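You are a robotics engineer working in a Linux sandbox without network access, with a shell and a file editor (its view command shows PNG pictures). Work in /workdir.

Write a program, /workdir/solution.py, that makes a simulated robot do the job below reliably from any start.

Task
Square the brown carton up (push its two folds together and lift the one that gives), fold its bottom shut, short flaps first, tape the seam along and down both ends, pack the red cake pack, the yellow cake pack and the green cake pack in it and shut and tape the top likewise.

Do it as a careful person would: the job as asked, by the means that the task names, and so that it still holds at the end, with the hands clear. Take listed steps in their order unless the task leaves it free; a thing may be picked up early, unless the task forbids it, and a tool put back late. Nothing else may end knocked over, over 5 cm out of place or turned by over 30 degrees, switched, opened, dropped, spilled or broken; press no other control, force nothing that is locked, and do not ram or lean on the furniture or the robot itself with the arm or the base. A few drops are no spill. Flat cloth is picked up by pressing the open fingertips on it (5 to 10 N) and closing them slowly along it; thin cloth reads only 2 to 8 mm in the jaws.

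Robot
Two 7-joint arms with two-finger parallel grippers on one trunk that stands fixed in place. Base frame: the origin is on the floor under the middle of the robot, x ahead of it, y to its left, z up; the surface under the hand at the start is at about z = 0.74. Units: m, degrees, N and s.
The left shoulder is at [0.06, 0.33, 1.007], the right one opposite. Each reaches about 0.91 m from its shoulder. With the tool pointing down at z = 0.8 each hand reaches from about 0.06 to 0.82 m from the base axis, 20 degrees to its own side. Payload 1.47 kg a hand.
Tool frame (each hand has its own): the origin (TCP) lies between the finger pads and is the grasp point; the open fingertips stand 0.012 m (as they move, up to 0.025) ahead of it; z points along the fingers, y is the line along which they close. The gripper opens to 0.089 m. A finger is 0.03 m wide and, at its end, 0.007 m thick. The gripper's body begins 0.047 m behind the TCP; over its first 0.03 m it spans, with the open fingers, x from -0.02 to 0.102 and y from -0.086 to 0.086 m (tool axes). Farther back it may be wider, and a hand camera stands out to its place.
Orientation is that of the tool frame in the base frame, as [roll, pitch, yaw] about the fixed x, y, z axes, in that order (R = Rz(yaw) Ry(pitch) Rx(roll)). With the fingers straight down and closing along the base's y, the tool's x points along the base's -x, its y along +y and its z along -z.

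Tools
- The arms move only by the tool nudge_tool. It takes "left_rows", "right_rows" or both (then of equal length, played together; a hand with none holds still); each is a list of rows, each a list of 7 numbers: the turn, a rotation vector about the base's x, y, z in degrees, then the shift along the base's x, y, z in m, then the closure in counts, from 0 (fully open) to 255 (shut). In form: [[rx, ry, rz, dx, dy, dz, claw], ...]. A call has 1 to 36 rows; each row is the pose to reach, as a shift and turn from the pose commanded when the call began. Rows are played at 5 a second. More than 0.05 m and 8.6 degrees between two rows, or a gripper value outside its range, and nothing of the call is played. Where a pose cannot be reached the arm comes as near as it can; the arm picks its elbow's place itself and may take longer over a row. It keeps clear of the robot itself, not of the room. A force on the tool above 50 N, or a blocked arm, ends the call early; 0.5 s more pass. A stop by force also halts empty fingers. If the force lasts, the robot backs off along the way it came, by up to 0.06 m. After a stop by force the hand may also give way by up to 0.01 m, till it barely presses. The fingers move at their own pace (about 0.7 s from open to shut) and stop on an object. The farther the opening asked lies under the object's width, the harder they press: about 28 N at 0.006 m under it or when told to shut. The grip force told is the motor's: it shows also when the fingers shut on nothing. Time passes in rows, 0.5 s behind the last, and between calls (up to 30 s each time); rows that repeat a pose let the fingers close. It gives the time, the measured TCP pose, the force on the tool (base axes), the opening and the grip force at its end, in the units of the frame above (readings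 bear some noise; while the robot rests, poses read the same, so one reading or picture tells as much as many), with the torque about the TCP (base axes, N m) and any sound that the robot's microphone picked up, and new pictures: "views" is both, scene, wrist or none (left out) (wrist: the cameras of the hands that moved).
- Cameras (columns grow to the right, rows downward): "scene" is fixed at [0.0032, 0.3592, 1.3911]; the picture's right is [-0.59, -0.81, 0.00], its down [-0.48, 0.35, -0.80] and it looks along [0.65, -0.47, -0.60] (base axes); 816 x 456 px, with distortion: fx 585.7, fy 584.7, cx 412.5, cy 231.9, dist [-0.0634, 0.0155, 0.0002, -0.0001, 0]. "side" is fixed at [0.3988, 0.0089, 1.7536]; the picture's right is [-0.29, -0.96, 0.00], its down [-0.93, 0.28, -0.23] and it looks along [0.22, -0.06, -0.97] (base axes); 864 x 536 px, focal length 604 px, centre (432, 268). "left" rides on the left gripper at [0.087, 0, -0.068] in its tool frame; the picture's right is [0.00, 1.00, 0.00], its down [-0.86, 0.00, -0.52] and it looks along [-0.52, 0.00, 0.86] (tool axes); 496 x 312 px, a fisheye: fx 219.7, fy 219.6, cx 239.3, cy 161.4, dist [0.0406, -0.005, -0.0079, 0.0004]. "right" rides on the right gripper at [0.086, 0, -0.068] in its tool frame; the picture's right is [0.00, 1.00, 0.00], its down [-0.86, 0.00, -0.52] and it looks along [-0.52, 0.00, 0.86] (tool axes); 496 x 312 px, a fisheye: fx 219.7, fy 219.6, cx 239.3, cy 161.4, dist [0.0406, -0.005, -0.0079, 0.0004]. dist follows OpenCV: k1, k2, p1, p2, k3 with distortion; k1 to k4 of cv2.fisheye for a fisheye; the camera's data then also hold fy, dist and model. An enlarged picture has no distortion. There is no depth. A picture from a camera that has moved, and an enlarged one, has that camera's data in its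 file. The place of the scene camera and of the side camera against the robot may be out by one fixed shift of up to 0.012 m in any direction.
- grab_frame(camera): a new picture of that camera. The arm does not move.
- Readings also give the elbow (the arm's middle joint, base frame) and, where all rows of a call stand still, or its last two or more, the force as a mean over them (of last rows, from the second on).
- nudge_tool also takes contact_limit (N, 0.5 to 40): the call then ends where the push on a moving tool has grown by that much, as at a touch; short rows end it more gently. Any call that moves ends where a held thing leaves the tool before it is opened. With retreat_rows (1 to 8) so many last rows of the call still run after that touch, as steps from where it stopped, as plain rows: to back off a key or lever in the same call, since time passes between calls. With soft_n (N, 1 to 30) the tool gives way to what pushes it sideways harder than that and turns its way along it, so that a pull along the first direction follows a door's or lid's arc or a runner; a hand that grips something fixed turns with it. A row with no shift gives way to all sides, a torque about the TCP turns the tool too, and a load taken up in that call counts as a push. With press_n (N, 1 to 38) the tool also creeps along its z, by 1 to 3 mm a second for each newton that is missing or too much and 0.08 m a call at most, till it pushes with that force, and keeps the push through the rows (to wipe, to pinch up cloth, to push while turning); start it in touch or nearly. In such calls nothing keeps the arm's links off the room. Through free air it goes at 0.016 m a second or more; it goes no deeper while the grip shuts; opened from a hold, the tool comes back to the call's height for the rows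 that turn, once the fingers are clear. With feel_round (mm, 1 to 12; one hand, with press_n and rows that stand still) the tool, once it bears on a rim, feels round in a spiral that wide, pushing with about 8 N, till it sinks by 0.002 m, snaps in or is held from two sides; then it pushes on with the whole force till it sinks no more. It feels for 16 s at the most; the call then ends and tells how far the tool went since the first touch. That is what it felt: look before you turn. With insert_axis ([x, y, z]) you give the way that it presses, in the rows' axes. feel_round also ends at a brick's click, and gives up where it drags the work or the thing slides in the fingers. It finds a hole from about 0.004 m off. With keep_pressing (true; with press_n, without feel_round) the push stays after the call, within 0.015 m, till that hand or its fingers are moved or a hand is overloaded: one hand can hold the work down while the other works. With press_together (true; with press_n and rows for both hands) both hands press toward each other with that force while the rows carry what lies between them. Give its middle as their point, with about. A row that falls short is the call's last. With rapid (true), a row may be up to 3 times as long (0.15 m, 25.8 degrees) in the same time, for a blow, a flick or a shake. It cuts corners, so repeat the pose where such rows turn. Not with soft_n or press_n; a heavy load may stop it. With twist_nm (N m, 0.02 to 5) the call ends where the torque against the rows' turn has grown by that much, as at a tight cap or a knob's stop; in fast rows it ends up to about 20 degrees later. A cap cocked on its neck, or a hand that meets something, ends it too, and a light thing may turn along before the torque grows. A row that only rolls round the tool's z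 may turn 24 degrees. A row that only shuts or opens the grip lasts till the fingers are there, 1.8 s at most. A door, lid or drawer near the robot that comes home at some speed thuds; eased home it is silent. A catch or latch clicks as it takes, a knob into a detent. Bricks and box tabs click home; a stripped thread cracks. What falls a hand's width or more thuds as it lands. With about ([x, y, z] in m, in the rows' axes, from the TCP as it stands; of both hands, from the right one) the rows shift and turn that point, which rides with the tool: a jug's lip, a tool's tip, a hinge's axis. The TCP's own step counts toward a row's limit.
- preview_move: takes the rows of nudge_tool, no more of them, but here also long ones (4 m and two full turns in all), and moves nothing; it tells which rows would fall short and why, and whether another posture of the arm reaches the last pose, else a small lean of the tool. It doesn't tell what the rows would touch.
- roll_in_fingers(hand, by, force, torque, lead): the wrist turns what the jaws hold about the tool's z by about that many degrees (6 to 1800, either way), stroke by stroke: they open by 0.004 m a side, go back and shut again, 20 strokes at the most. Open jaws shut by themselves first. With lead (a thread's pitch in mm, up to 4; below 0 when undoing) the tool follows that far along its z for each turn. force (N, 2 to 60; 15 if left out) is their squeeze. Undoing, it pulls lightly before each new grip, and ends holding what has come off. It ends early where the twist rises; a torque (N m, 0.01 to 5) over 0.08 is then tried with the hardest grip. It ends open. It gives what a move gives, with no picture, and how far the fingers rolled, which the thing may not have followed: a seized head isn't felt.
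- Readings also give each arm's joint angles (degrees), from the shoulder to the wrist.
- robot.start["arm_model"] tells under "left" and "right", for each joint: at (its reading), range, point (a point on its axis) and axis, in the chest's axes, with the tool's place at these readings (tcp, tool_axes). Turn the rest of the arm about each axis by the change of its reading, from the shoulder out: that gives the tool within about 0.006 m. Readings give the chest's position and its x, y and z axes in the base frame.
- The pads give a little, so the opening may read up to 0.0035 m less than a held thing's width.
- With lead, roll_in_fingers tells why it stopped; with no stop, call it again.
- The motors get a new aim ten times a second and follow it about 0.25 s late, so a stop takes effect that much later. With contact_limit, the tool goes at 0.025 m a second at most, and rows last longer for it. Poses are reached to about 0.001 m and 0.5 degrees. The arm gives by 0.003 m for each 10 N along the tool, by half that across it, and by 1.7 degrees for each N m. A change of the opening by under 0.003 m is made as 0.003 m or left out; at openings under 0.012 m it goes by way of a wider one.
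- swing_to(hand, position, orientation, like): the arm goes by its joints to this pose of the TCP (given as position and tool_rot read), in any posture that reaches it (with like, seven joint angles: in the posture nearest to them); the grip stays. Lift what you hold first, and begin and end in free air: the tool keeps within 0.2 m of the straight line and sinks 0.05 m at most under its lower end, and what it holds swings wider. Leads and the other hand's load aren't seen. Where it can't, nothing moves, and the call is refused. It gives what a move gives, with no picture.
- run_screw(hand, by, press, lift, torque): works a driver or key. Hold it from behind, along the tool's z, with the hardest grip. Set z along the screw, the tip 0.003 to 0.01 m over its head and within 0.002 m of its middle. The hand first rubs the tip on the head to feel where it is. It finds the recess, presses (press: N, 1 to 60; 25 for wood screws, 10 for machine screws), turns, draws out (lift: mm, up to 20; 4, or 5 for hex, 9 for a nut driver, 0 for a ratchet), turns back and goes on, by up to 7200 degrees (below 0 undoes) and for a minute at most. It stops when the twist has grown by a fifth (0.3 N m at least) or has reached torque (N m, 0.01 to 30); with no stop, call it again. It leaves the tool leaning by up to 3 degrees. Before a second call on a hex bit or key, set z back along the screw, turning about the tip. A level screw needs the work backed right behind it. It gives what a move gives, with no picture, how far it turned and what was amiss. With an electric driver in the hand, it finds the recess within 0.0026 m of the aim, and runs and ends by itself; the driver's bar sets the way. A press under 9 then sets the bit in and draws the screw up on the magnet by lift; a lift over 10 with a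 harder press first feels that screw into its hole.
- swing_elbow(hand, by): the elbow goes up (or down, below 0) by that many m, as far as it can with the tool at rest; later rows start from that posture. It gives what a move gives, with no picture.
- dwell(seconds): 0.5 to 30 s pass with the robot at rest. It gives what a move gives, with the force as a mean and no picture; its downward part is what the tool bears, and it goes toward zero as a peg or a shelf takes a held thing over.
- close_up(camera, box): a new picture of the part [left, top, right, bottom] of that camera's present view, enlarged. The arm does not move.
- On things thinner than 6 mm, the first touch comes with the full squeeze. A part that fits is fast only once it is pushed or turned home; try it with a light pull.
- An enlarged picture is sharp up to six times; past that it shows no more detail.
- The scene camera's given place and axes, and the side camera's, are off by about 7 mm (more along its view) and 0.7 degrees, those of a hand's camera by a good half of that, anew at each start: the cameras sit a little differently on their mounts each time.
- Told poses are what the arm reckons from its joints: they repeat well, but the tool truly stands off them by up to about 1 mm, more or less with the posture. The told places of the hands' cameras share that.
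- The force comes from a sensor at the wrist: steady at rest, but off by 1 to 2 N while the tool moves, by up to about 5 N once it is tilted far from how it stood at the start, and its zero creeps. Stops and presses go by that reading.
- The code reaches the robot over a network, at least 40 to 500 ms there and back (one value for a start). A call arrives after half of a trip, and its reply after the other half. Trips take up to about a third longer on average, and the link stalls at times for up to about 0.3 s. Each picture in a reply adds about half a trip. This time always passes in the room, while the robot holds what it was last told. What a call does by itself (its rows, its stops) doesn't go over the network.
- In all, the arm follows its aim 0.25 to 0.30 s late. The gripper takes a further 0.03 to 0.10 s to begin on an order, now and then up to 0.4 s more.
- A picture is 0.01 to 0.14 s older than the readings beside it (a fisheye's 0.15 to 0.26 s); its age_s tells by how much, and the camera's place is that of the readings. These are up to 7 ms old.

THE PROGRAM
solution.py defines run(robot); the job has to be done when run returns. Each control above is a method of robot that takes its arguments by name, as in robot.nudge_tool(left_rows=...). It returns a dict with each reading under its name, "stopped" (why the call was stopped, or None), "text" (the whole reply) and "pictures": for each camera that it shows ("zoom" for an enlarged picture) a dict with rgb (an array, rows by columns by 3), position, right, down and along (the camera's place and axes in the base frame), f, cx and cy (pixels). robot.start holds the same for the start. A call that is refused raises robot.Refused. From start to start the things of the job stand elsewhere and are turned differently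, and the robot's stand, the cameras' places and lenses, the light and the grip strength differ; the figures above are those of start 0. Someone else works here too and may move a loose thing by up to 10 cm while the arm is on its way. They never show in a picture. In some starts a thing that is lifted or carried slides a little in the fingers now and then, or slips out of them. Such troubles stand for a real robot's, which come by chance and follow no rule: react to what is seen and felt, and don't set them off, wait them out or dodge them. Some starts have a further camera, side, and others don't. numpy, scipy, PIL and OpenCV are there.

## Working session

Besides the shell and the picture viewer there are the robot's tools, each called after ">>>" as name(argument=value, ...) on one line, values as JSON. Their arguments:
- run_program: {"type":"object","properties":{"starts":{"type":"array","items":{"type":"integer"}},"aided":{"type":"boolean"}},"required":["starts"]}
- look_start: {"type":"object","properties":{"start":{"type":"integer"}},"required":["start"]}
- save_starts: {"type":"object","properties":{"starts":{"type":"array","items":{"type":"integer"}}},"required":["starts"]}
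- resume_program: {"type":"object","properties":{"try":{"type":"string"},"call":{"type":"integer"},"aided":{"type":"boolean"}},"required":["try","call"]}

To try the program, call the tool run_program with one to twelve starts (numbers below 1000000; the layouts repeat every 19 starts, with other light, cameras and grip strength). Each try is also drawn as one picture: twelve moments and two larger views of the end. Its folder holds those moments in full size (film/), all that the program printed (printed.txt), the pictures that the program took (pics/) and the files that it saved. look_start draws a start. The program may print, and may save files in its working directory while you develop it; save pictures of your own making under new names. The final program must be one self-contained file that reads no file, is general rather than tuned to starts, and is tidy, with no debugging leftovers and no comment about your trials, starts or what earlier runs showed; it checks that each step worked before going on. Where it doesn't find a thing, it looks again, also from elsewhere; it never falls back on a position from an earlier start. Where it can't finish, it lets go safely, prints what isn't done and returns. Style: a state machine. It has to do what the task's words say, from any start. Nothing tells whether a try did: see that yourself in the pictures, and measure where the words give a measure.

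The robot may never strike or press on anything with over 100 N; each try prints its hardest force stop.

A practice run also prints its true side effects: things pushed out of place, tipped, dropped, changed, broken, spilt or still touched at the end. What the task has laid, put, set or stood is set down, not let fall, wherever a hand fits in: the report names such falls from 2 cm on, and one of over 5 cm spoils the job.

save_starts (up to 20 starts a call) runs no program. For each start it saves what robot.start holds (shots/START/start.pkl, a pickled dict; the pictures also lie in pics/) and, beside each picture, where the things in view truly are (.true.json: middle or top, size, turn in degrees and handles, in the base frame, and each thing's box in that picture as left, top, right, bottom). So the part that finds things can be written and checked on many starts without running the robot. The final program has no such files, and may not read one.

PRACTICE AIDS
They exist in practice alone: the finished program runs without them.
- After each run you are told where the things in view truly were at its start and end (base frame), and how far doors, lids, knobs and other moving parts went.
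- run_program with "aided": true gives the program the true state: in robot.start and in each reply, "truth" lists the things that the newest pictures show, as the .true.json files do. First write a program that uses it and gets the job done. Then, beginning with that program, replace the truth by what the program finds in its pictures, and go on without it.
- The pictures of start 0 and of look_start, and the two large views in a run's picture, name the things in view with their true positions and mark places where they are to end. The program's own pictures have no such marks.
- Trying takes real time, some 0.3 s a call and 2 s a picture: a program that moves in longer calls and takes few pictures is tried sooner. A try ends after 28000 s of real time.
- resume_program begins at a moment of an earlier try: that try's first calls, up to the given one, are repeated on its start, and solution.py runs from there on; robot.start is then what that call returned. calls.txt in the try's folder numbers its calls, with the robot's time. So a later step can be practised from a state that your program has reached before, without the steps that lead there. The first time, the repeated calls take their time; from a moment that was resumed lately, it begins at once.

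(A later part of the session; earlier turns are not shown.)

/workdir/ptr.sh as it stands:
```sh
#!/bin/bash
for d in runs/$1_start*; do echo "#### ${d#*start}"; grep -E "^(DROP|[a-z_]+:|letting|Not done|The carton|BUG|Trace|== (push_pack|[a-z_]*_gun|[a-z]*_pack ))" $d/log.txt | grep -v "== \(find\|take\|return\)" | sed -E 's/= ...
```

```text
truly, at the start (base frame, m): brown carton middle [0.52, -0.198, 0.742], turned -94.0 degrees; red cake pack middle [0.495, -0.014, 0.759], turned -176.0 degrees; brown carton inside top [0.481, -0.195, 0.823], turned -94.0 degrees; yellow cake pack middle [0.548, 0.11, 0.759], turned 83.0 degrees; green cake pack middle [0.773, 0.119, 0.759], turned -114.0 degrees; brown carton left wall middle [0.522, -0.173, 0.748], turned to 2.0 degrees (shut 90.0, open 0.0); brown carton left top flap middle [0.604, -0.179, 0.748], turned to 0.0 degrees (shut 90.0, open 0.0); brown carton front top flap middle [0.606, -0.205, 0.742], turned to 0.0 degrees (shut 90.0, open 0.0); brown carton back wall middle [0.508, -0.358, 0.751], turned to 178.0 degrees (shut 90.0, open 0.0); brown carton left bottom flap middle [0.44, -0.167, 0.748], turned to 0.0 degrees (shut 90.0, open 0.0); brown carton front bottom flap middle [0.434, -0.192, 0.742], turned to 0.0 degrees (shut 90.0, open 0.0); brown carton back top flap middle [0.594, -0.364, 0.751], turned to 0.0 degrees (shut 90.0, open 0.0); brown carton back bottom flap middle [0.422, -0.351, 0.751], turned to 0.0 degrees (shut 90.0, open 0.0); brown carton right wall middle [0.506, -0.383, 0.745], turned to 2.0 degrees (shut 90.0, open 0.0); brown carton right top flap middle [0.589, -0.389, 0.745], turned to -0.0 degrees (shut 90.0, open 0.0); brown carton right bottom flap middle [0.424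, -0.377, 0.745], turned to -0.0 degrees (shut 90.0, open 0.0)
truly, at the end (base frame, m): brown carton middle [0.575, -0.094, 0.787], turned -68.0 degrees; red cake pack middle [0.529, -0.198, 0.766], turned -157.0 degrees; brown carton inside top [0.499, -0.124, 0.748], turned -68.0 degrees; yellow cake pack middle [0.476, -0.054, 0.766], turned -157.0 degrees; green cake pack middle [0.498, -0.127, 0.766], turned 22.0 degrees; brown carton right top flap middle [0.523, -0.188, 0.829], turned to 90.0 degrees (shut 90.0, open 0.0); brown carton left top flap middle [0.476, -0.065, 0.829], turned to 90.0 degrees (shut 90.0, open 0.0); brown carton left wall middle [0.46, -0.027, 0.787], turned to 88.2 degrees (shut 90.0, open 0.0); brown carton right wall middle [0.539, -0.226, 0.787], turned to 88.2 degrees (shut 90.0, open 0.0); brown carton back top flap middle [0.462, -0.144, 0.833], turned to 90.3 degrees (shut 90.0, open 0.0); brown carton front top flap middle [0.537, -0.109, 0.833], turned to 90.3 degrees (shut 90.0, open 0.0); brown carton back wall middle [0.425, -0.159, 0.787], turned to 91.8 degrees (shut 90.0, open 0.0); brown carton left bottom flap middle [0.476, -0.065, 0.745], turned to 89.7 degrees (shut 90.0, open 0.0); brown carton back bottom flap middle [0.462, -0.144, 0.742], turned to 90.0 degrees (shut 90.0, open 0.0); brown carton front bottom flap middle [0.537, -0.109, 0.742], turned to 90.0 degrees (shut 90.0, open 0.0); blue tape gun middle [0.667, -0.562, 0.769], turned -1.0 degrees
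truly, parts that move: brown carton left wall turns from 90 (shut) to 0 (open) degrees: 2 at the start, 2 to 135 on the way, 88.2 at the end; brown carton left top flap turns from 90 (shut) to 0 (open) degrees: 0 at the start, -1.4 to 114.1 on the way, 90 at the end; brown carton front top flap turns from 90 (shut) to 0 (open) degrees: 0 at the start, -34.6 to 90.3 on the way, 90.3 at the end; brown carton back wall turns from 90 (shut) to 0 (open) degrees: 178 at the start, 45 to 178 on the way, 91.8 at the end; brown carton left bottom flap turns from 90 (shut) to 0 (open) degrees: 0 at the start, 0 to 122.5 on the way, 89.7 at the end; brown carton front bottom flap turns from 90 (shut) to 0 (open) degrees: 0 at the start, 0 to 90.3 on the way, 90 at the end; brown carton back top flap turns from 90 (shut) to 0 (open) degrees: 0 at the start, -57.4 to 90.3 on the way, 90.3 at the end; brown carton back bottom flap turns from 90 (shut) to 0 (open) degrees: 0 at the start, 0 to 90.3 on the way, 90 at the end

start 282: the program ran to its end; ended at 1989 s after 949 calls; force stops 0; side effects: order bean was dropped, not set down; picture: runs/072_start282/film.png
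truly, at the start (base frame, m): brown carton middle [0.618, -0.069, 0.742], turned -78.0 degrees; red cake pack middle [0.495, 0.146, 0.759], turned 55.0 degrees; brown carton inside top [0.579, -0.077, 0.823], turned -78.0 degrees; yellow cake pack middle [0.64, 0.225, 0.759], turned -105.0 degrees; green cake pack middle [0.778, 0.148, 0.759], turned 38.0 degrees; brown carton left bottom flap middle [0.532, -0.062, 0.748], turned to 0.0 degrees (shut 90.0, open 0.0); brown carton front bottom flap middle [0.534, -0.087, 0.742], turned to 0.0 degrees (shut 90.0, open 0.0); brown carton back bottom flap middle [0.568, -0.243, 0.751], turned to 0.0 degrees (shut 90.0, open 0.0); brown carton left wall middle [0.613, -0.044, 0.748], turned to 2.0 degrees (shut 90.0, open 0.0); brown carton back wall middle [0.652, -0.225, 0.751], turned to 178.0 degrees (shut 90.0, open 0.0); brown carton left top flap middle [0.693, -0.027, 0.748], turned to 0.0 degrees (shut 90.0, open 0.0); brown carton front top flap middle [0.703, -0.051, 0.742], turned to 0.0 degrees (shut 90.0, open 0.0); brown carton back top flap middle [0.736, -0.207, 0.751], turned to 0.0 degrees (shut 90.0, open 0.0)
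truly, at the end (base frame, m): brown carton middle [0.623, -0.06, 0.787], turned -54.0 degrees; red cake pack middle [0.605, -0.169, 0.766], turned -143.0 degrees; brown carton inside top [0.557, -0.108, 0.748], turned -54.0 degrees; yellow cake pack middle [0.516, -0.048, 0.766], turned 38.0 degrees; green cake pack middle [0.611, -0.097, 0.794], turned -53.0 degrees; brown carton left top flap middle [0.495, -0.024, 0.87], turned to -1.4 degrees (shut 90.0, open 0.0); brown carton front top flap middle [0.633, -0.053, 0.872], turned to -17.4 degrees (shut 90.0, open 0.0); brown carton back top flap middle [0.474, -0.177, 0.865], turned to -38.8 degrees (shut 90.0, open 0.0); brown carton right top flap middle [0.622, -0.198, 0.87], turned to -1.4 degrees (shut 90.0, open 0.0); brown carton left wall middle [0.495, -0.025, 0.788], turned to 87.7 degrees (shut 90.0, open 0.0); brown carton back wall middle [0.494, -0.162, 0.788], turned to 92.3 degrees (shut 90.0, open 0.0); brown carton right wall middle [0.621, -0.197, 0.788], turned to 87.7 degrees (shut 90.0, open 0.0); brown carton left bottom flap middle [0.52, -0.057, 0.746], turned to 89.7 degrees (shut 90.0, open 0.0); brown carton back bottom flap middle [0.527, -0.138, 0.742], turned to 89.9 degrees (shut 90.0, open 0.0); brown carton front bottom flap middle [0.59, -0.084, 0.742], turned to 89.9 degrees (shut 90.0, open 0.0); brown carton right bottom flap middle [0.596, -0.165, 0.746], turned to 89.7 degrees (shut 90.0, open 0.0)
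truly, parts that move: brown carton left bottom flap turns from 90 (shut) to 0 (open) degrees: 0 at the start, 0 to 128.2 on the way, 89.7 at the end; brown carton front bottom flap turns from 90 (shut) to 0 (open) degrees: 0 at the start, -0.4 to 90.3 on the way, 89.9 at the end; brown carton back bottom flap turns from 90 (shut) to 0 (open) degrees: 0 at the start, -1.5 to 90.3 on the way, 89.9 at the end; brown carton left wall turns from 90 (shut) to 0 (open) degrees: 2 at the start, 2 to 135 on the way, 87.7 at the end; brown carton back wall turns from 90 (shut) to 0 (open) degrees: 178 at the start, 45 to 178 on the way, 92.3 at the end; brown carton left top flap turns from 90 (shut) to 0 (open) degrees: 0 at the start, -3.7 to 0.5 on the way, -1.4 at the end; brown carton front top flap turns from 90 (shut) to 0 (open) degrees: 0 at the start, -36.4 to 5.1 on the way, -17.4 at the end; brown carton back top flap turns from 90 (shut) to 0 (open) degrees: 0 at the start, -73.8 to 2.7 on the way, -38.8 at the end

start 283: the program ran to its end; ended at 1456 s after 801 calls; force stops 0; side effects: order walnut was dropped, not set down; picture: runs/072_start283/film.png
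truly, at the start (base frame, m): brown carton middle [0.381, -0.052, 0.742], turned -71.0 degrees; red cake pack middle [0.34, 0.148, 0.759], turned -81.0 degrees; brown carton inside top [0.344, -0.065, 0.823], turned -71.0 degrees; yellow cake pack middle [0.519, 0.142, 0.759], turned 78.0 degrees; green cake pack middle [0.642, 0.214, 0.759], turned -120.0 degrees; brown carton back top flap middle [0.515, -0.175, 0.751], turned to 0.0 degrees (shut 90.0, open 0.0); brown carton back wall middle [0.434, -0.203, 0.751], turned to 178.0 degrees (shut 90.0, open 0.0); brown carton front top flap middle [0.463, -0.024, 0.742], turned to 0.0 degrees (shut 90.0, open 0.0); brown carton left top flap middle [0.451, -0.001, 0.748], turned to 0.0 degrees (shut 90.0, open 0.0); brown carton left wall middle [0.373, -0.028, 0.748], turned to 2.0 degrees (shut 90.0, open 0.0); brown carton right top flap middle [0.52, -0.2, 0.745], turned to -0.0 degrees (shut 90.0, open 0.0); brown carton right wall middle [0.442, -0.227, 0.745], turned to 2.0 degrees (shut 90.0, open 0.0); brown carton back bottom flap middle [0.352, -0.231, 0.751], turned to 0.0 degrees (shut 90.0, open 0.0); brown carton left bottom flap middle [0.295, -0.055, 0.748], turned to 0.0 degrees (shut 90.0, open 0.0); brown carton front bottom flap middle [0.3, -0.08, 0.742], turned to 0.0 degrees (shut 90.0, open 0.0); brown carton right bottom flap middle [0.364, -0.254, 0.745], turned to -0.0 degrees (shut 90.0, open 0.0)
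truly, at the end (base frame, m): brown carton middle [0.367, -0.071, 0.788], turned -3.0 degrees; red cake pack middle [0.441, -0.155, 0.766], turned -92.0 degrees; brown carton inside top [0.363, -0.152, 0.748], turned -3.0 degrees; yellow cake pack middle [0.293, -0.18, 0.818], turned -93.0 degrees; green cake pack middle [0.642, 0.214, 0.759], turned -120.0 degrees; brown carton back top flap middle [0.359, -0.256, 0.868], turned to -31.9 degrees (shut 90.0, open 0.0); brown carton left top flap middle [0.257, -0.146, 0.87], turned to -0.5 degrees (shut 90.0, open 0.0); brown carton front top flap middle [0.368, -0.059, 0.872], turned to -17.1 degrees (shut 90.0, open 0.0); brown carton right top flap middle [0.46, -0.158, 0.868], turned to 15.1 degrees (shut 90.0, open 0.0); brown carton back wall middle [0.36, -0.234, 0.787], turned to 91.0 degrees (shut 90.0, open 0.0); brown carton left wall middle [0.257, -0.146, 0.787], turned to 89.0 degrees (shut 90.0, open 0.0); brown carton right wall middle [0.471, -0.159, 0.787], turned to 89.0 degrees (shut 90.0, open 0.0); brown carton back bottom flap middle [0.363, -0.194, 0.742], turned to 90.0 degrees (shut 90.0, open 0.0); brown carton left bottom flap middle [0.298, -0.148, 0.745], turned to 89.7 degrees (shut 90.0, open 0.0); brown carton front bottom flap middle [0.365, -0.111, 0.742], turned to 90.0 degrees (shut 90.0, open 0.0); brown carton right bottom flap middle [0.43, -0.157, 0.745], turned to 89.7 degrees (shut 90.0, open 0.0)
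truly, parts that move: brown carton back top flap turns from 90 (shut) to 0 (open) degrees: 0 at the start, -62 to 3.7 on the way, -31.9 at the end; brown carton back wall turns from 90 (shut) to 0 (open) degrees: 178 at the start, 45 to 178 on the way, 91 at the end; brown carton front top flap turns from 90 (shut) to 0 (open) degrees: 0 at the start, -36.7 to 5.2 on the way, -17.1 at the end; brown carton left top flap turns from 90 (shut) to 0 (open) degrees: 0 at the start, -0.5 to 0 on the way, -0.5 at the end; brown carton left wall turns from 90 (shut) to 0 (open) degrees: 2 at the start, 2 to 135 on the way, 89 at the end; brown carton right top flap turns from 90 (shut) to 0 (open) degrees: -0 at the start, -0 to 32 on the way, 15.1 at the end; brown carton right wall turns from 90 (shut) to 0 (open) degrees: 2 at the start, 2 to 135 on the way, 89 at the end; brown carton back bottom flap turns from 90 (shut) to 0 (open) degrees: 0 at the start, 0 to 90.3 on the way, 90 at the end

start 284: the program ran to its end; ended at 2171 s after 1155 calls; force stops 0; side effects: none; picture: runs/072_start284/film.png
truly, at the start (base frame, m): brown carton middle [0.613, -0.194, 0.742], turned -73.0 degrees; red cake pack middle [0.548, 0.057, 0.759], turned 66.0 degrees; brown carton inside top [0.575, -0.206, 0.823], turned -73.0 degrees; yellow cake pack middle [0.725, 0.021, 0.759], turned 19.0 degrees; green cake pack middle [0.701, 0.201, 0.759], turned -115.0 degrees; brown carton left bottom flap middle [0.527, -0.195, 0.748], turned to 0.0 degrees (shut 90.0, open 0.0); brown carton front bottom flap middle [0.53, -0.22, 0.742], turned to 0.0 degrees (shut 90.0, open 0.0); brown carton left wall middle [0.605, -0.17, 0.748], turned to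 2.0 degrees (shut 90.0, open 0.0); brown carton back bottom flap middle [0.578, -0.372, 0.751], turned to 0.0 degrees (shut 90.0, open 0.0); brown carton right bottom flap middle [0.589, -0.395, 0.745], turned to -0.0 degrees (shut 90.0, open 0.0); brown carton back wall middle [0.66, -0.347, 0.751], turned to 178.0 degrees (shut 90.0, open 0.0); brown carton left top flap middle [0.684, -0.146, 0.748], turned to 0.0 degrees (shut 90.0, open 0.0); brown carton right wall middle [0.668, -0.371, 0.745], turned to 2.0 degrees (shut 90.0, open 0.0); brown carton front top flap middle [0.695, -0.168, 0.742], turned to 0.0 degrees (shut 90.0, open 0.0)
truly, at the end (base frame, m): brown carton middle [0.636, -0.06, 0.787], turned -73.0 degrees; red cake pack middle [0.585, -0.159, 0.766], turned 19.0 degrees; brown carton inside top [0.558, -0.084, 0.748], turned -73.0 degrees; yellow cake pack middle [0.532, -0.005, 0.775], turned 19.0 degrees; green cake pack middle [0.556, -0.083, 0.764], turned 18.0 degrees; brown carton left top flap middle [0.54, -0.023, 0.829], turned to 90.0 degrees (shut 90.0, open 0.0); brown carton right top flap middle [0.578, -0.15, 0.829], turned to 90.0 degrees (shut 90.0, open 0.0); brown carton left wall middle [0.527, 0.016, 0.787], turned to 88.6 degrees (shut 90.0, open 0.0); brown carton right wall middle [0.591, -0.188, 0.787], turned to 88.6 degrees (shut 90.0, open 0.0); brown carton back top flap middle [0.52, -0.1, 0.833], turned to 90.3 degrees (shut 90.0, open 0.0); brown carton front top flap middle [0.597, -0.072, 0.833], turned to 90.3 degrees (shut 90.0, open 0.0); brown carton left bottom flap middle [0.54, -0.023, 0.745], turned to 89.7 degrees (shut 90.0, open 0.0); brown carton back wall middle [0.481, -0.113, 0.787],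 turned to 91.4 degrees (shut 90.0, open 0.0); brown carton front bottom flap middle [0.597, -0.072, 0.742], turned to 90.0 degrees (shut 90.0, open 0.0); brown carton back bottom flap middle [0.52, -0.1, 0.742], turned to 90.0 degrees (shut 90.0, open 0.0); blue tape gun middle [0.684, -0.545, 0.769], turned 0.0 degrees
truly, parts that move: brown carton left bottom flap turns from 90 (shut) to 0 (open) degrees: 0 at the start, 0 to 126.5 on the way, 89.7 at the end; brown carton front bottom flap turns from 90 (shut) to 0 (open) degrees: 0 at the start, 0 to 90.3 on the way, 90 at the end; brown carton left wall turns from 90 (shut) to 0 (open) degrees: 2 at the start, 2 to 135 on the way, 88.6 at the end; brown carton back bottom flap turns from 90 (shut) to 0 (open) degrees: 0 at the start, 0 to 90.3 on the way, 90 at the end; brown carton right bottom flap turns from 90 (shut) to 0 (open) degrees: -0 at the start, -0 to 118.8 on the way, 89.7 at the end; brown carton back wall turns from 90 (shut) to 0 (open) degrees: 178 at the start, 45 to 178 on the way, 91.4 at the end; brown carton left top flap turns from 90 (shut) to 0 (open) degrees: 0 at the start, -1.4 to 100.4 on the way, 90 at the end; brown carton right wall turns from 90 (shut) to 0 (open) degrees: 2 at the start, 2 to 135 on the way, 88.6 at the end

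start 285: the program ran to its end; ended at 2128 s after 1149 calls; force stops 0; side effects: none; picture: runs/072_start285/film.png
truly, at the start (base frame, m): brown carton middle [0.583, -0.168, 0.742], turned -117.0 degrees; red cake pack middle [0.583, 0.136, 0.759], turned -107.0 degrees; brown carton inside top [0.547, -0.15, 0.823], turned -117.0 degrees; yellow cake pack middle [0.624, 0.28, 0.759], turned -2.0 degrees; green cake pack middle [0.728, 0.133, 0.759], turned 178.0 degrees; brown carton back wall middle [0.51, -0.31, 0.751], turned to 178.0 degrees (shut 90.0, open 0.0); brown carton back top flap middle [0.587, -0.349, 0.751], turned to 0.0 degrees (shut 90.0, open 0.0); brown carton back bottom flap middle [0.433, -0.271, 0.751], turned to 0.0 degrees (shut 90.0, open 0.0); brown carton right bottom flap middle [0.425, -0.295, 0.745], turned to -0.0 degrees (shut 90.0, open 0.0); brown carton front top flap middle [0.66, -0.207, 0.742], turned to 0.0 degrees (shut 90.0, open 0.0); brown carton left wall middle [0.594, -0.145, 0.748], turned to 2.0 degrees (shut 90.0, open 0.0); brown carton left top flap middle [0.668, -0.183, 0.748], turned to 0.0 degrees (shut 90.0, open 0.0); brown carton front bottom flap middle [0.506, -0.128, 0.742], turned to 0.0 degrees (shut 90.0, open 0.0); brown carton left bottom flap middle [0.521, -0.108, 0.748], turned to 0.0 degrees (shut 90.0, open 0.0); blue tape gun middle [0.686, -0.49, 0.769], turned 0.0 degrees; leaflet middle [0.931, -0.12, 0.873], turned -84.0 degrees
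truly, at the end (base frame, m): brown carton middle [0.598, -0.127, 0.787], turned -72.0 degrees; red cake pack middle [0.546, -0.229, 0.766], turned -159.0 degrees; brown carton inside top [0.52, -0.153, 0.748], turned -72.0 degrees; yellow cake pack middle [0.498, -0.085, 0.766], turned 20.0 degrees; green cake pack middle [0.522, -0.158, 0.766], turned -162.0 degrees; brown carton left top flap middle [0.501, -0.093, 0.829], turned to 90.0 degrees (shut 90.0, open 0.0); brown carton right top flap middle [0.54, -0.219, 0.829], turned to 90.0 degrees (shut 90.0, open 0.0); brown carton left wall middle [0.487, -0.055, 0.787], turned to 87.7 degrees (shut 90.0, open 0.0); brown carton right wall middle [0.555, -0.258, 0.787], turned to 87.7 degrees (shut 90.0, open 0.0); brown carton back top flap middle [0.483, -0.172, 0.833], turned to 90.3 degrees (shut 90.0, open 0.0); brown carton front top flap middle [0.559, -0.14, 0.833], turned to 90.3 degrees (shut 90.0, open 0.0); brown carton left bottom flap middle [0.501, -0.093, 0.745], turned to 89.7 degrees (shut 90.0, open 0.0); brown carton back wall middle [0.444, -0.185, 0.787], turned to 92.3 degrees (shut 90.0, open 0.0); brown carton front bottom flap middle [0.559, -0.14, 0.742], turned to 90.0 degrees (shut 90.0, open 0.0); brown carton back bottom flap middle [0.483, -0.172, 0.742], turned to 90.0 degrees (shut 90.0, open 0.0); blue tape gun middle [0.698, -0.497, 0.769], turned -1.0 degrees
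truly, parts that move: brown carton back wall turns from 90 (shut) to 0 (open) degrees: 178 at the start, 45 to 178 on the way, 92.3 at the end; brown carton back top flap turns from 90 (shut) to 0 (open) degrees: 0 at the start, -40.8 to 90.3 on the way, 90.3 at the end; brown carton back bottom flap turns from 90 (shut) to 0 (open) degrees: 0 at the start, 0 to 90.3 on the way, 90 at the end; brown carton right bottom flap turns from 90 (shut) to 0 (open) degrees: -0 at the start, -0 to 122.6 on the way, 89.7 at the end; brown carton front top flap turns from 90 (shut) to 0 (open) degrees: 0 at the start, -55.3 to 90.3 on the way, 90.3 at the end; brown carton left wall turns from 90 (shut) to 0 (open) degrees: 2 at the start, 2 to 135 on the way, 87.7 at the end; brown carton left top flap turns from 90 (shut) to 0 (open) degrees: 0 at the start, 0 to 112.7 on the way, 90 at the end; brown carton front bottom flap turns from 90 (shut) to 0 (open) degrees: 0 at the start, 0 to 90.3 on the way, 90 at the end

start 286: the program ran to its end; ended at 2691 s after 1235 calls; force stops 1, the hardest at 65 N; side effects: order bean was dropped, not set down; picture: runs/072_start286/film.png
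truly, at the start (base frame, m): brown carton middle [0.53, -0.092, 0.742], turned -103.0 degrees; red cake pack middle [0.536, 0.259, 0.759], turned -130.0 degrees; brown carton inside top [0.492, -0.083, 0.823], turned -103.0 degrees; yellow cake pack middle [0.485, 0.116, 0.759], turned -160.0 degrees; green cake pack middle [0.713, 0.077, 0.759], turned -153.0 degrees; brown carton back bottom flap middle [0.41, -0.228, 0.751], turned to 0.0 degrees (shut 90.0, open 0.0); brown carton right bottom flap middle [0.408, -0.253, 0.745], turned to -0.0 degrees (shut 90.0, open 0.0); brown carton back wall middle [0.494, -0.248, 0.751], turned to 178.0 degrees (shut 90.0, open 0.0); brown carton front bottom flap middle [0.446, -0.072, 0.742], turned to 0.0 degrees (shut 90.0, open 0.0); brown carton left bottom flap middle [0.456, -0.049, 0.748], turned to 0.0 degrees (shut 90.0, open 0.0); brown carton back top flap middle [0.578, -0.267, 0.751], turned to 0.0 degrees (shut 90.0, open 0.0); brown carton left wall middle [0.536, -0.068, 0.748], turned to 2.0 degrees (shut 90.0, open 0.0); brown carton front top flap middle [0.614, -0.112, 0.742], turned to 0.0 degrees (shut 90.0, open 0.0); brown carton left top flap middle [0.616, -0.087, 0.748], turned to 0.0 degrees (shut 90.0, open 0.0)
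truly, at the end (base frame, m): brown carton middle [0.579, -0.107, 0.787], turned -73.0 degrees; red cake pack middle [0.522, -0.206, 0.766], turned -162.0 degrees; brown carton inside top [0.501, -0.13, 0.748], turned -73.0 degrees; yellow cake pack middle [0.481, -0.06, 0.766], turned -162.0 degrees; green cake pack middle [0.506, -0.118, 0.765], turned -165.0 degrees; brown carton left top flap middle [0.483, -0.069, 0.829], turned to 90.0 degrees (shut 90.0, open 0.0); brown carton right top flap middle [0.519, -0.196, 0.829], turned to 90.0 degrees (shut 90.0, open 0.0); brown carton left wall middle [0.47, -0.03, 0.787], turned to 88.3 degrees (shut 90.0, open 0.0); brown carton right wall middle [0.532, -0.235, 0.787], turned to 88.3 degrees (shut 90.0, open 0.0); brown carton back top flap middle [0.463, -0.146, 0.833], turned to 90.2 degrees (shut 90.0, open 0.0); brown carton front top flap middle [0.54, -0.118, 0.833], turned to 90.3 degrees (shut 90.0, open 0.0); brown carton left bottom flap middle [0.483, -0.069, 0.745], turned to 89.7 degrees (shut 90.0, open 0.0); brown carton back wall middle [0.424, -0.158, 0.787], turned to 91.7 degrees (shut 90.0, open 0.0); brown carton front bottom flap middle [0.54, -0.118, 0.742], turned to 90.0 degrees (shut 90.0, open 0.0); brown carton back bottom flap middle [0.463, -0.146, 0.742], turned to 90.0 degrees (shut 90.0, open 0.0); blue tape gun middle [0.659, -0.565, 0.769], turned 20.0 degrees
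truly, parts that move: brown carton back bottom flap turns from 90 (shut) to 0 (open) degrees: 0 at the start, 0 to 90.3 on the way, 90 at the end; brown carton right bottom flap turns from 90 (shut) to 0 (open) degrees: -0 at the start, -0 to 121.1 on the way, 89.7 at the end; brown carton back wall turns from 90 (shut) to 0 (open) degrees: 178 at the start, 45 to 178 on the way, 91.7 at the end; brown carton front bottom flap turns from 90 (shut) to 0 (open) degrees: 0 at the start, 0 to 90.3 on the way, 90 at the end; brown carton left bottom flap turns from 90 (shut) to 0 (open) degrees: 0 at the start, 0 to 122.6 on the way, 89.7 at the end; brown carton back top flap turns from 90 (shut) to 0 (open) degrees: 0 at the start, -35 to 90.3 on the way, 90.2 at the end; brown carton left wall turns from 90 (shut) to 0 (open) degrees: 2 at the start, 2 to 135 on the way, 88.3 at the end; brown carton front top flap turns from 90 (shut) to 0 (open) degrees: 0 at the start, -58.5 to 90.3 on the way, 90.3 at the end

start 287: the program ran to its end; ended at 2215 s after 1101 calls; force stops 0; side effects: none; picture: runs/072_start287/film.png
truly, at the start (base frame, m): brown carton middle [0.546, -0.002, 0.742], turned -95.0 degrees; red cake pack middle [0.411, 0.177, 0.759], turned -67.0 degrees; brown carton inside top [0.507, 0.001, 0.823], turned -95.0 degrees; yellow cake pack middle [0.543, 0.265, 0.759], turned -52.0 degrees; green cake pack middle [0.768, 0.278, 0.759], turned -2.0 degrees; brown carton back bottom flap middle [0.447, -0.154, 0.751], turned to 0.0 degrees (shut 90.0, open 0.0); brown carton back wall middle [0.533, -0.162, 0.751], turned to 178.0 degrees (shut 90.0, open 0.0); brown carton front bottom flap middle [0.46, 0.005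, 0.742], turned to 0.0 degrees (shut 90.0, open 0.0); brown carton left bottom flap middle [0.466, 0.03, 0.748], turned to 0.0 degrees (shut 90.0, open 0.0); brown carton left wall middle [0.548, 0.023, 0.748], turned to 2.0 degrees (shut 90.0, open 0.0); brown carton back top flap middle [0.619, -0.169, 0.751], turned to 0.0 degrees (shut 90.0, open 0.0); brown carton front top flap middle [0.632, -0.01, 0.742], turned to 0.0 degrees (shut 90.0, open 0.0); brown carton left top flap middle [0.63, 0.016, 0.748], turned to 0.0 degrees (shut 90.0, open 0.0); leaflet middle [0.829, -0.02, 0.873], turned -109.0 degrees
truly, at the end (base frame, m): brown carton middle [0.559, -0.124, 0.787], turned -77.0 degrees; red cake pack middle [0.504, -0.218, 0.766], turned 15.0 degrees; brown carton inside top [0.479, -0.143, 0.748], turned -77.0 degrees; yellow cake pack middle [0.467, -0.07, 0.766], turned -165.0 degrees; green cake pack middle [0.479, -0.145, 0.766], turned -167.0 degrees; brown carton left top flap middle [0.466, -0.08, 0.829], turned to 90.0 degrees (shut 90.0, open 0.0); brown carton right top flap middle [0.493, -0.209, 0.829], turned to 90.0 degrees (shut 90.0, open 0.0); brown carton left wall middle [0.455, -0.041, 0.787], turned to 88.3 degrees (shut 90.0, open 0.0); brown carton right wall middle [0.503, -0.249, 0.787], turned to 88.3 degrees (shut 90.0, open 0.0); brown carton back top flap middle [0.44, -0.156, 0.833], turned to 90.3 degrees (shut 90.0, open 0.0); brown carton front top flap middle [0.519, -0.133, 0.833], turned to 90.3 degrees (shut 90.0, open 0.0); brown carton left bottom flap middle [0.466, -0.08, 0.745], turned to 89.7 degrees (shut 90.0, open 0.0); brown carton back wall middle [0.4, -0.165, 0.787], turned to 91.7 degrees (shut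 90.0, open 0.0); blue tape gun middle [0.604, -0.462, 0.769], turned -18.0 degrees; brown carton back bottom flap middle [0.44, -0.156, 0.742], turned to 90.0 degrees (shut 90.0, open 0.0); brown carton front bottom flap middle [0.519, -0.133, 0.742], turned to 90.0 degrees (shut 90.0, open 0.0)
truly, parts that move: brown carton back bottom flap turns from 90 (shut) to 0 (open) degrees: 0 at the start, 0 to 90.3 on the way, 90 at the end; brown carton back wall turns from 90 (shut) to 0 (open) degrees: 178 at the start, 45 to 178 on the way, 91.7 at the end; brown carton front bottom flap turns from 90 (shut) to 0 (open) degrees: 0 at the start, 0 to 90.3 on the way, 90 at the end; brown carton left bottom flap turns from 90 (shut) to 0 (open) degrees: 0 at the start, 0 to 123.9 on the way, 89.7 at the end; brown carton left wall turns from 90 (shut) to 0 (open) degrees: 2 at the start, 2 to 135 on the way, 88.3 at the end; brown carton back top flap turns from 90 (shut) to 0 (open) degrees: 0 at the start, -61.4 to 90.3 on the way, 90.3 at the end; brown carton front top flap turns from 90 (shut) to 0 (open) degrees: 0 at the start, -54.7 to 90.3 on the way, 90.3 at the end; brown carton left top flap turns from 90 (shut) to 0 (open) degrees: 0 at the start, 0 to 114.9 on the way, 90 at the end

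start 288: the program ran to its end; ended at 2806 s after 1440 calls; force stops 0; side effects: order walnut broken; picture: runs/072_start288/film.png
truly, at the start (base frame, m): brown carton middle [0.478, -0.176, 0.742], turned -103.0 degrees; red cake pack middle [0.702, -0.104, 0.759], turned -126.0 degrees; brown carton inside top [0.439, -0.167, 0.823], turned -103.0 degrees; yellow cake pack middle [0.441, 0.086, 0.759], turned -161.0 degrees; green cake pack middle [0.712, 0.081, 0.759], turned -76.0 degrees; brown carton left bottom flap middle [0.403, -0.132, 0.748], turned to 0.0 degrees (shut 90.0, open 0.0); brown carton front bottom flap middle [0.394, -0.156, 0.742], turned to 0.0 degrees (shut 90.0, open 0.0); brown carton back bottom flap middle [0.357, -0.311, 0.751], turned to 0.0 degrees (shut 90.0, open 0.0); brown carton left wall middle [0.483, -0.151, 0.748], turned to 2.0 degrees (shut 90.0, open 0.0); brown carton back wall middle [0.441, -0.331, 0.751], turned to 178.0 degrees (shut 90.0, open 0.0); brown carton right bottom flap middle [0.355, -0.337, 0.745], turned to -0.0 degrees (shut 90.0, open 0.0); brown carton right wall middle [0.435, -0.356, 0.745], turned to 2.0 degrees (shut 90.0, open 0.0); brown carton left top flap middle [0.564, -0.17, 0.748], turned to 0.0 degrees (shut 90.0, open 0.0); brown carton front top flap middle [0.562, -0.196, 0.742], turned to 0.0 degrees (shut 90.0, open 0.0); brown carton back top flap middle [0.525, -0.351, 0.751], turned to 0.0 degrees (shut 90.0, open 0.0); brown carton right top flap middle [0.515, -0.375, 0.745], turned to -0.0 degrees (shut 90.0, open 0.0)
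truly, at the end (base frame, m): brown carton middle [0.579, -0.106, 0.787], turned -73.0 degrees; red cake pack middle [0.52, -0.206, 0.766], turned -162.0 degrees; brown carton inside top [0.501, -0.129, 0.748], turned -73.0 degrees; yellow cake pack middle [0.47, -0.06, 0.766], turned -162.0 degrees; green cake pack middle [0.502, -0.13, 0.766], turned 16.0 degrees; brown carton left top flap middle [0.483, -0.068, 0.829], turned to 90.0 degrees (shut 90.0, open 0.0); brown carton right top flap middle [0.52, -0.195, 0.829], turned to 90.0 degrees (shut 90.0, open 0.0); brown carton left wall middle [0.471, -0.029, 0.787], turned to 88.4 degrees (shut 90.0, open 0.0); brown carton right wall middle [0.532, -0.234, 0.787], turned to 88.4 degrees (shut 90.0, open 0.0); brown carton back top flap middle [0.463, -0.145, 0.833], turned to 90.3 degrees (shut 90.0, open 0.0); brown carton front top flap middle [0.54, -0.117, 0.833], turned to 90.3 degrees (shut 90.0, open 0.0); brown carton back wall middle [0.424, -0.157, 0.787], turned to 91.6 degrees (shut 90.0, open 0.0); brown carton left bottom flap middle [0.483, -0.068, 0.745], turned to 89.7 degrees (shut 90.0, open 0.0); brown carton back bottom flap middle [0.463, -0.145, 0.742], turned to 90.0 degrees (shut 90.0, open 0.0); brown carton front bottom flap middle [0.54, -0.117, 0.742], turned to 90.0 degrees (shut 90.0, open 0.0); blue tape gun middle [0.655, -0.582, 0.769], turned 0.0 degrees
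truly, parts that move: brown carton left bottom flap turns from 90 (shut) to 0 (open) degrees: 0 at the start, 0 to 121.6 on the way, 89.7 at the end; brown carton front bottom flap turns from 90 (shut) to 0 (open) degrees: 0 at the start, 0 to 90.3 on the way, 90 at the end; brown carton back bottom flap turns from 90 (shut) to 0 (open) degrees: 0 at the start, 0 to 90.3 on the way, 90 at the end; brown carton left wall turns from 90 (shut) to 0 (open) degrees: 2 at the start, 2 to 135 on the way, 88.4 at the end; brown carton back wall turns from 90 (shut) to 0 (open) degrees: 178 at the start, 45 to 178 on the way, 91.6 at the end; brown carton right bottom flap turns from 90 (shut) to 0 (open) degrees: -0 at the start, -0 to 121.7 on the way, 89.7 at the end; brown carton right wall turns from 90 (shut) to 0 (open) degrees: 2 at the start, 2 to 135 on the way, 88.4 at the end; brown carton left top flap turns from 90 (shut) to 0 (open) degrees: 0 at the start, -0.2 to 115 on the way, 90 at the end

start 289: the program ran to its end; ended at 2707 s after 1334 calls; force stops 0; side effects: none; picture: runs/072_start289/film.png
truly, at the start (base frame, m): brown carton middle [0.571, -0.102, 0.742], turned -77.0 degrees; red cake pack middle [0.478, 0.113, 0.759], turned 86.0 degrees; brown carton inside top [0.533, -0.111, 0.823], turned -77.0 degrees; yellow cake pack middle [0.572, 0.182, 0.759], turned -105.0 degrees; green cake pack middle [0.756, 0.142, 0.759], turned -121.0 degrees; brown carton front bottom flap middle [0.487, -0.122, 0.742], turned to 0.0 degrees (shut 90.0, open 0.0); brown carton left bottom flap middle [0.485, -0.096, 0.748], turned to 0.0 degrees (shut 90.0, open 0.0); brown carton back bottom flap middle [0.523, -0.277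, 0.751], turned to 0.0 degrees (shut 90.0, open 0.0); brown carton left wall middle [0.565, -0.078, 0.748], turned to 2.0 degrees (shut 90.0, open 0.0); brown carton back wall middle [0.607, -0.258, 0.751], turned to 178.0 degrees (shut 90.0, open 0.0); brown carton left top flap middle [0.646, -0.059, 0.748], turned to 0.0 degrees (shut 90.0, open 0.0); brown carton front top flap middle [0.655, -0.083, 0.742], turned to 0.0 degrees (shut 90.0, open 0.0); brown carton back top flap middle [0.691, -0.238, 0.751], turned to 0.0 degrees (shut 90.0, open 0.0)
truly, at the end (base frame, m): brown carton middle [0.611, -0.108, 0.787], turned -73.0 degrees; red cake pack middle [0.554, -0.204, 0.766], turned 18.0 degrees; brown carton inside top [0.533, -0.131, 0.748], turned -73.0 degrees; yellow cake pack middle [0.511, -0.059, 0.766], turned -162.0 degrees; green cake pack middle [0.533, -0.131, 0.766], turned -163.0 degrees; brown carton right wall middle [0.564, -0.235, 0.787], turned to 88.7 degrees (shut 90.0, open 0.0)
truly, parts that move: brown carton front bottom flap turns from 90 (shut) to 0 (open) degrees: 0 at the start, 0 to 90.3 on the way, 90 at the end; brown carton left bottom flap turns from 90 (shut) to 0 (open) degrees: 0 at the start, 0 to 119.2 on the way, 89.7 at the end; brown carton back bottom flap turns from 90 (shut) to 0 (open) degrees: 0 at the start, 0 to 90.3 on the way, 90 at the end; brown carton left wall turns from 90 (shut) to 0 (open) degrees: 2 at the start, 2 to 135 on the way, 88.7 at the end; brown carton back wall turns from 90 (shut) to 0 (open) degrees: 178 at the start, 45 to 178 on the way, 91.3 at the end; brown carton left top flap turns from 90 (shut) to 0 (open) degrees: 0 at the start, -1.3 to 114.9 on the way, 90 at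 the end; brown carton front top flap turns from 90 (shut) to 0 (open) degrees: 0 at the start, -41.4 to 90.3 on the way, 90.3 at the end; brown carton back top flap turns from 90 (shut) to 0 (open) degrees: 0 at the start, -51.4 to 90.3 on the way, 90.3 at the end
```

```bash
cd /workdir && cp solution_064.py solution.py && cp -r dev dev_bak_072 && ./ptr.sh 072
```

```text
#### 278
DROP red @0.97 [ 0.524 -0.131 0.983]|fetch435|push530
 DROP yellow @0.81 [ 0.56 -0.005 0.989]|fetch588|push679
 DROP green @0.67 [0.574 0.018 1.083]
 DROP tape gun at 0.88 [ 0.625 -0.325 0.99 ]|topple953|fetch978|tape: stopped (right hand): the held thing left the tool|topple1087|fetch1112
 DROP tape gun at 0.46 [ 0.599 -0.465 1.001]|topple1259|fetch1276|DONE|
#### 279
DROP red @0.36 [0.53 0.008 0.99 ]|push555|push_pack: an arm has no clear way for the next move|push601
 DROP yellow @0.81 [ 0.586 -0.029 0.99 ]|fetch661|push744
 DROP green @0.76 [ 0.668 -0.03 0.992]
 DROP tape gun at 0.98 [ 0.579 -0.329 1.005]|topple999|fetch1022
 DROP tape gun at 0.54 [ 0.626 -0.488 0.975]|fetch1173|slide1173|fetch1201|DONE|
#### 280
DROP red @0.75 [ 0.618 -0.004 1.16 ]|fetch428|fetch_pack: the red pack is not between the jaws|fetch457|fetch_pack: the fingers do not go down round the red pack|fetch487|push606
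 DROP yellow @0.87 [ 0.611 -0.001 1.001]|fetch670|fetch_pack: no hand has a clear way to the fallen yellow pack|fetch692|fetch_pack: no hand has a clear way to the fallen yellow pack|fetch717|fetch_pack: the fingers do not go down round the yellow pack|fetch748|fetch_pack: the fingers do not go down round the yellow pack|fetch779|fetch_pack: no hand has a clear way to the fallen yellow pack|fetch804|fetch_pack: no hand has a clear way to the fallen yellow pack|GAVEUP|
#### 281
DROP red @0.86 [ 0.507 -0.106 1.003]|fetch545|fetch_pack: the fingers do not go down round the red pack|fetch577|push661
 DROP yellow @0.84 [ 0.536 -0.055 0.989]|fetch721|push844
 DROP green @0.7 [ 0.591 -0.007 1.011]
 DROP tape gun at 0.87 [ 0.617 -0.321 1.018]|fetch1085
 DROP tape gun at 0.45 [ 0.643 -0.375 1.039]|fetch1230|slide1230|fetch1254|DONE|
#### 282
DROP red @0.58 [0.56 0.006 0.99 ]|push496
 DROP yellow @0.98 [ 0.531 -0.104 0.985]|fetch555|fetch_pack: the fingers do not go down round the yellow pack|fetch580|fetch_pack: the fingers do not go down round the yellow pack|fetch608|push726
 DROP green @0.91 [ 0.523 -0.081 0.992]|fetch795|fetch_pack: the fingers do not go down round the green pack|fetch822|fetch_pack: the fingers do not go down round the green pack|fetch850|fetch_pack: the fingers do not go down round the green pack|fetch882|fetch_pack: the green pack has left the jaws|fetch917|fetch_pack: the fingers do not go down round the green pack|fetch949|fetch_pack: no hand has a clear way to the fallen green pack|GAVEUP|
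#### 283
DROP red @0.88 [ 0.519 -0.101 1.007]|fetch431|fetch_pack: the fingers do not go down round the red pack|fetch458|push553
 DROP yellow @0.81 [ 0.55 -0.016 1.001]|fetch624|fetch_pack: the fingers do not go down round the yellow pack|fetch660|fetch_pack: the fingers do not go down round the yellow pack|fetch692|fetch_pack: the fingers do not go down round the yellow pack|fetch724|fetch_pack: the fingers do not go down round the yellow pack|fetch758|fetch_pack: the fingers do not go down round the yellow pack|fetch791|fetch_pack: the fingers do not go down round the yellow pack|GAVEUP|
#### 284
DROP red @0.62 [0.682 0.156 0.965]|fetch465|push545
 DROP yellow @0.77 [0.617 0.035 0.988]|fetch613|push705
 DROP green @0.8 [ 0.63 -0.003 0.983]|fetch770
 DROP tape gun at 0.93 [ 0.682 -0.362 1.034]|topple968|fetch988
 DROP tape gun at 0.67 [ 0.649 -0.418 0.935]|DONE|
#### 285
DROP red @0.46 [0.56 0.109 0.984]|push479
 DROP yellow @0.74 [0.578 0.039 1.058]|push627
 DROP green @0.81 [ 0.55 -0.07 1.033]
 DROP tape gun at 0.91 [ 0.601 -0.403 1.021]|topple898|fetch918
 DROP tape gun at 0.6 [ 0.635 -0.352 0.95 ]|topple1068|fetch1090|DONE|
#### 286
DROP red @0.97 [ 0.514 -0.119 0.984]|fetch415|push503
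 DROP yellow @0.52 [0.627 0.127 0.863]|push623
 DROP green @0.73 [ 0.585 -0.044 0.987]|fetch691|fetch_pack: no hand has a clear way to the fallen green pack|fetch707|fetch_pack: the fingers do not go down round the green pack|fetch735|fetch_pack: stopped in row 5 (right hand): the force on the tool passed its limi
 DROP tape gun at 0.94 [ 0.569 -0.373 1.009]|topple859|fetch878|tape: stopped (right hand): the held thing left the tool|fetch996|slide996|fetch1024
 DROP tape gun at 0.47 [ 0.644 -0.214 1.021]|topple1159|fetch1180|DONE|
#### 287
DROP red @0.93 [ 0.513 -0.119 0.985]|fetch410|push528
 DROP yellow @0.71 [ 0.514 -0.009 0.992]|push659
 DROP green @0.56 [0.598 0.066 0.95 ]
 DROP tape gun at 0.99 [ 0.527 -0.343 1.007]|topple886|fetch905
 DROP tape gun at 0.41 [ 0.622 -0.316 1.189]|fetch1052|DONE|
#### 288
DROP red @0.64 [ 0.559 -0.122 1.044]|fetch527|pack: the fingers do not go down round the red pack|push683
 DROP yellow @0.88 [ 0.518 -0.061 1.007]|fetch743|fetch_pack: stopped in row 6 (right hand): the held thing left the tool|fetch774|fetch_pack: stopped in row 5 (right hand): the held thing left the tool|fetch807|fetch_pack: the fingers do not go down round the yellow pack|push881|push907
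 DROP green @0.8 [ 0.504 -0.019 0.991]|fetch975
 DROP tape gun at 0.91 [ 0.597 -0.401 0.99 ]|topple1161|topple_gun: the roll is not between the jaws|topple1194|fetch1214
 DROP tape gun at 0.43 [ 0.642 -0.348 1.069]|fetch1393|DONE|
#### 289
DROP red @0.78 [0.622 0.08 1.004]|push584
 DROP yellow @0.76 [ 0.56 -0.069 0.994]|fetch649|push733|pack: the fingers do not go down round the green pack
 DROP green @0.56 [0.687 0.025 0.986]
 DROP tape gun at 0.88 [ 0.581 -0.41 1.073]|fetch1026|slide1026|fetch1049
 DROP tape gun at 0.61 [ 0.817 -0.453 1.014]|topple1228|slide1228|topple1256|slide1256|slide_gun: the right hand did not meet what it was to press on|topple1285|slide1285|slide_gun: the tape gun can neither be taken nor slid|topple1298|slide1298|slide_gun: the tape gun can neither be taken nor slid|slide1310|slide_gun: the tape gun can neither be taken nor slid|topple1322|slide1322|slide_gun: the tape gun can neither be taken nor slid|topple1334|slide1334|slide_gun: the tape gun can neither be taken nor slid|GAVEUP|
```

```bash
cd /workdir; cat > fp.sh <<'EOF'
#!/bin/bash
# fp.sh RUN_startN colour from to
awk "/== find_pack call $3 /{f=1} /call $4 /{f=0} f" runs/$1/log.txt | sed -E 's/ +/ /g' | grep -v "swing\|plan \| fit " | sed -E "s/ true (\[[0-9, ]*\]).*($2\[[^]]*\][-0-9\/.]*).*/ TRUE \2/; s/ true (\[[0-9, ]*\]).*//; s/; the commanded.*//; s/stopped=.*the force on the tool changed by as much as was asked/touch/; s/ t=[0-9]*//; s/ cpu.*//" | grep -v "w0.088\|^$\|== recover" | uniq | cut -c1-130
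EOF
chmod +x fp.sh; grep "== find_pack" runs/072_start283/log.txt | tr '\n' ' '; grep "== find_pack" runs/072_start288/log.txt | tr '\n' ' '
```

```text
== find_pack call 411 t=710 cpu=156 == find_pack call 436 t=764 cpu=176 == find_pack call 476 t=841 cpu=201 == find_pack call 602 t=1086 cpu=285 == find_pack call 636 t=1150 cpu=303 == find_pack call 669 t=1213 cpu=323 == find_pack call 700 t=1272 cpu=343 == find_pack call 732 t=1332 cpu=363 == find_pack call 766 t=1394 cpu=382 == find_pack call 507 t=955 cpu=217 == find_pack call 541 t=1032 cpu=245 == find_pack call 722 t=1417 cpu=404 == find_pack call 752 t=1483 cpu=426 == find_pack call 784 t=1548 cpu=447 == find_pack call 817 t=1613 cpu=465 == find_pack call 953 t=1871 cpu=549 == find_pack call 990 t=1945 cpu=572 
```

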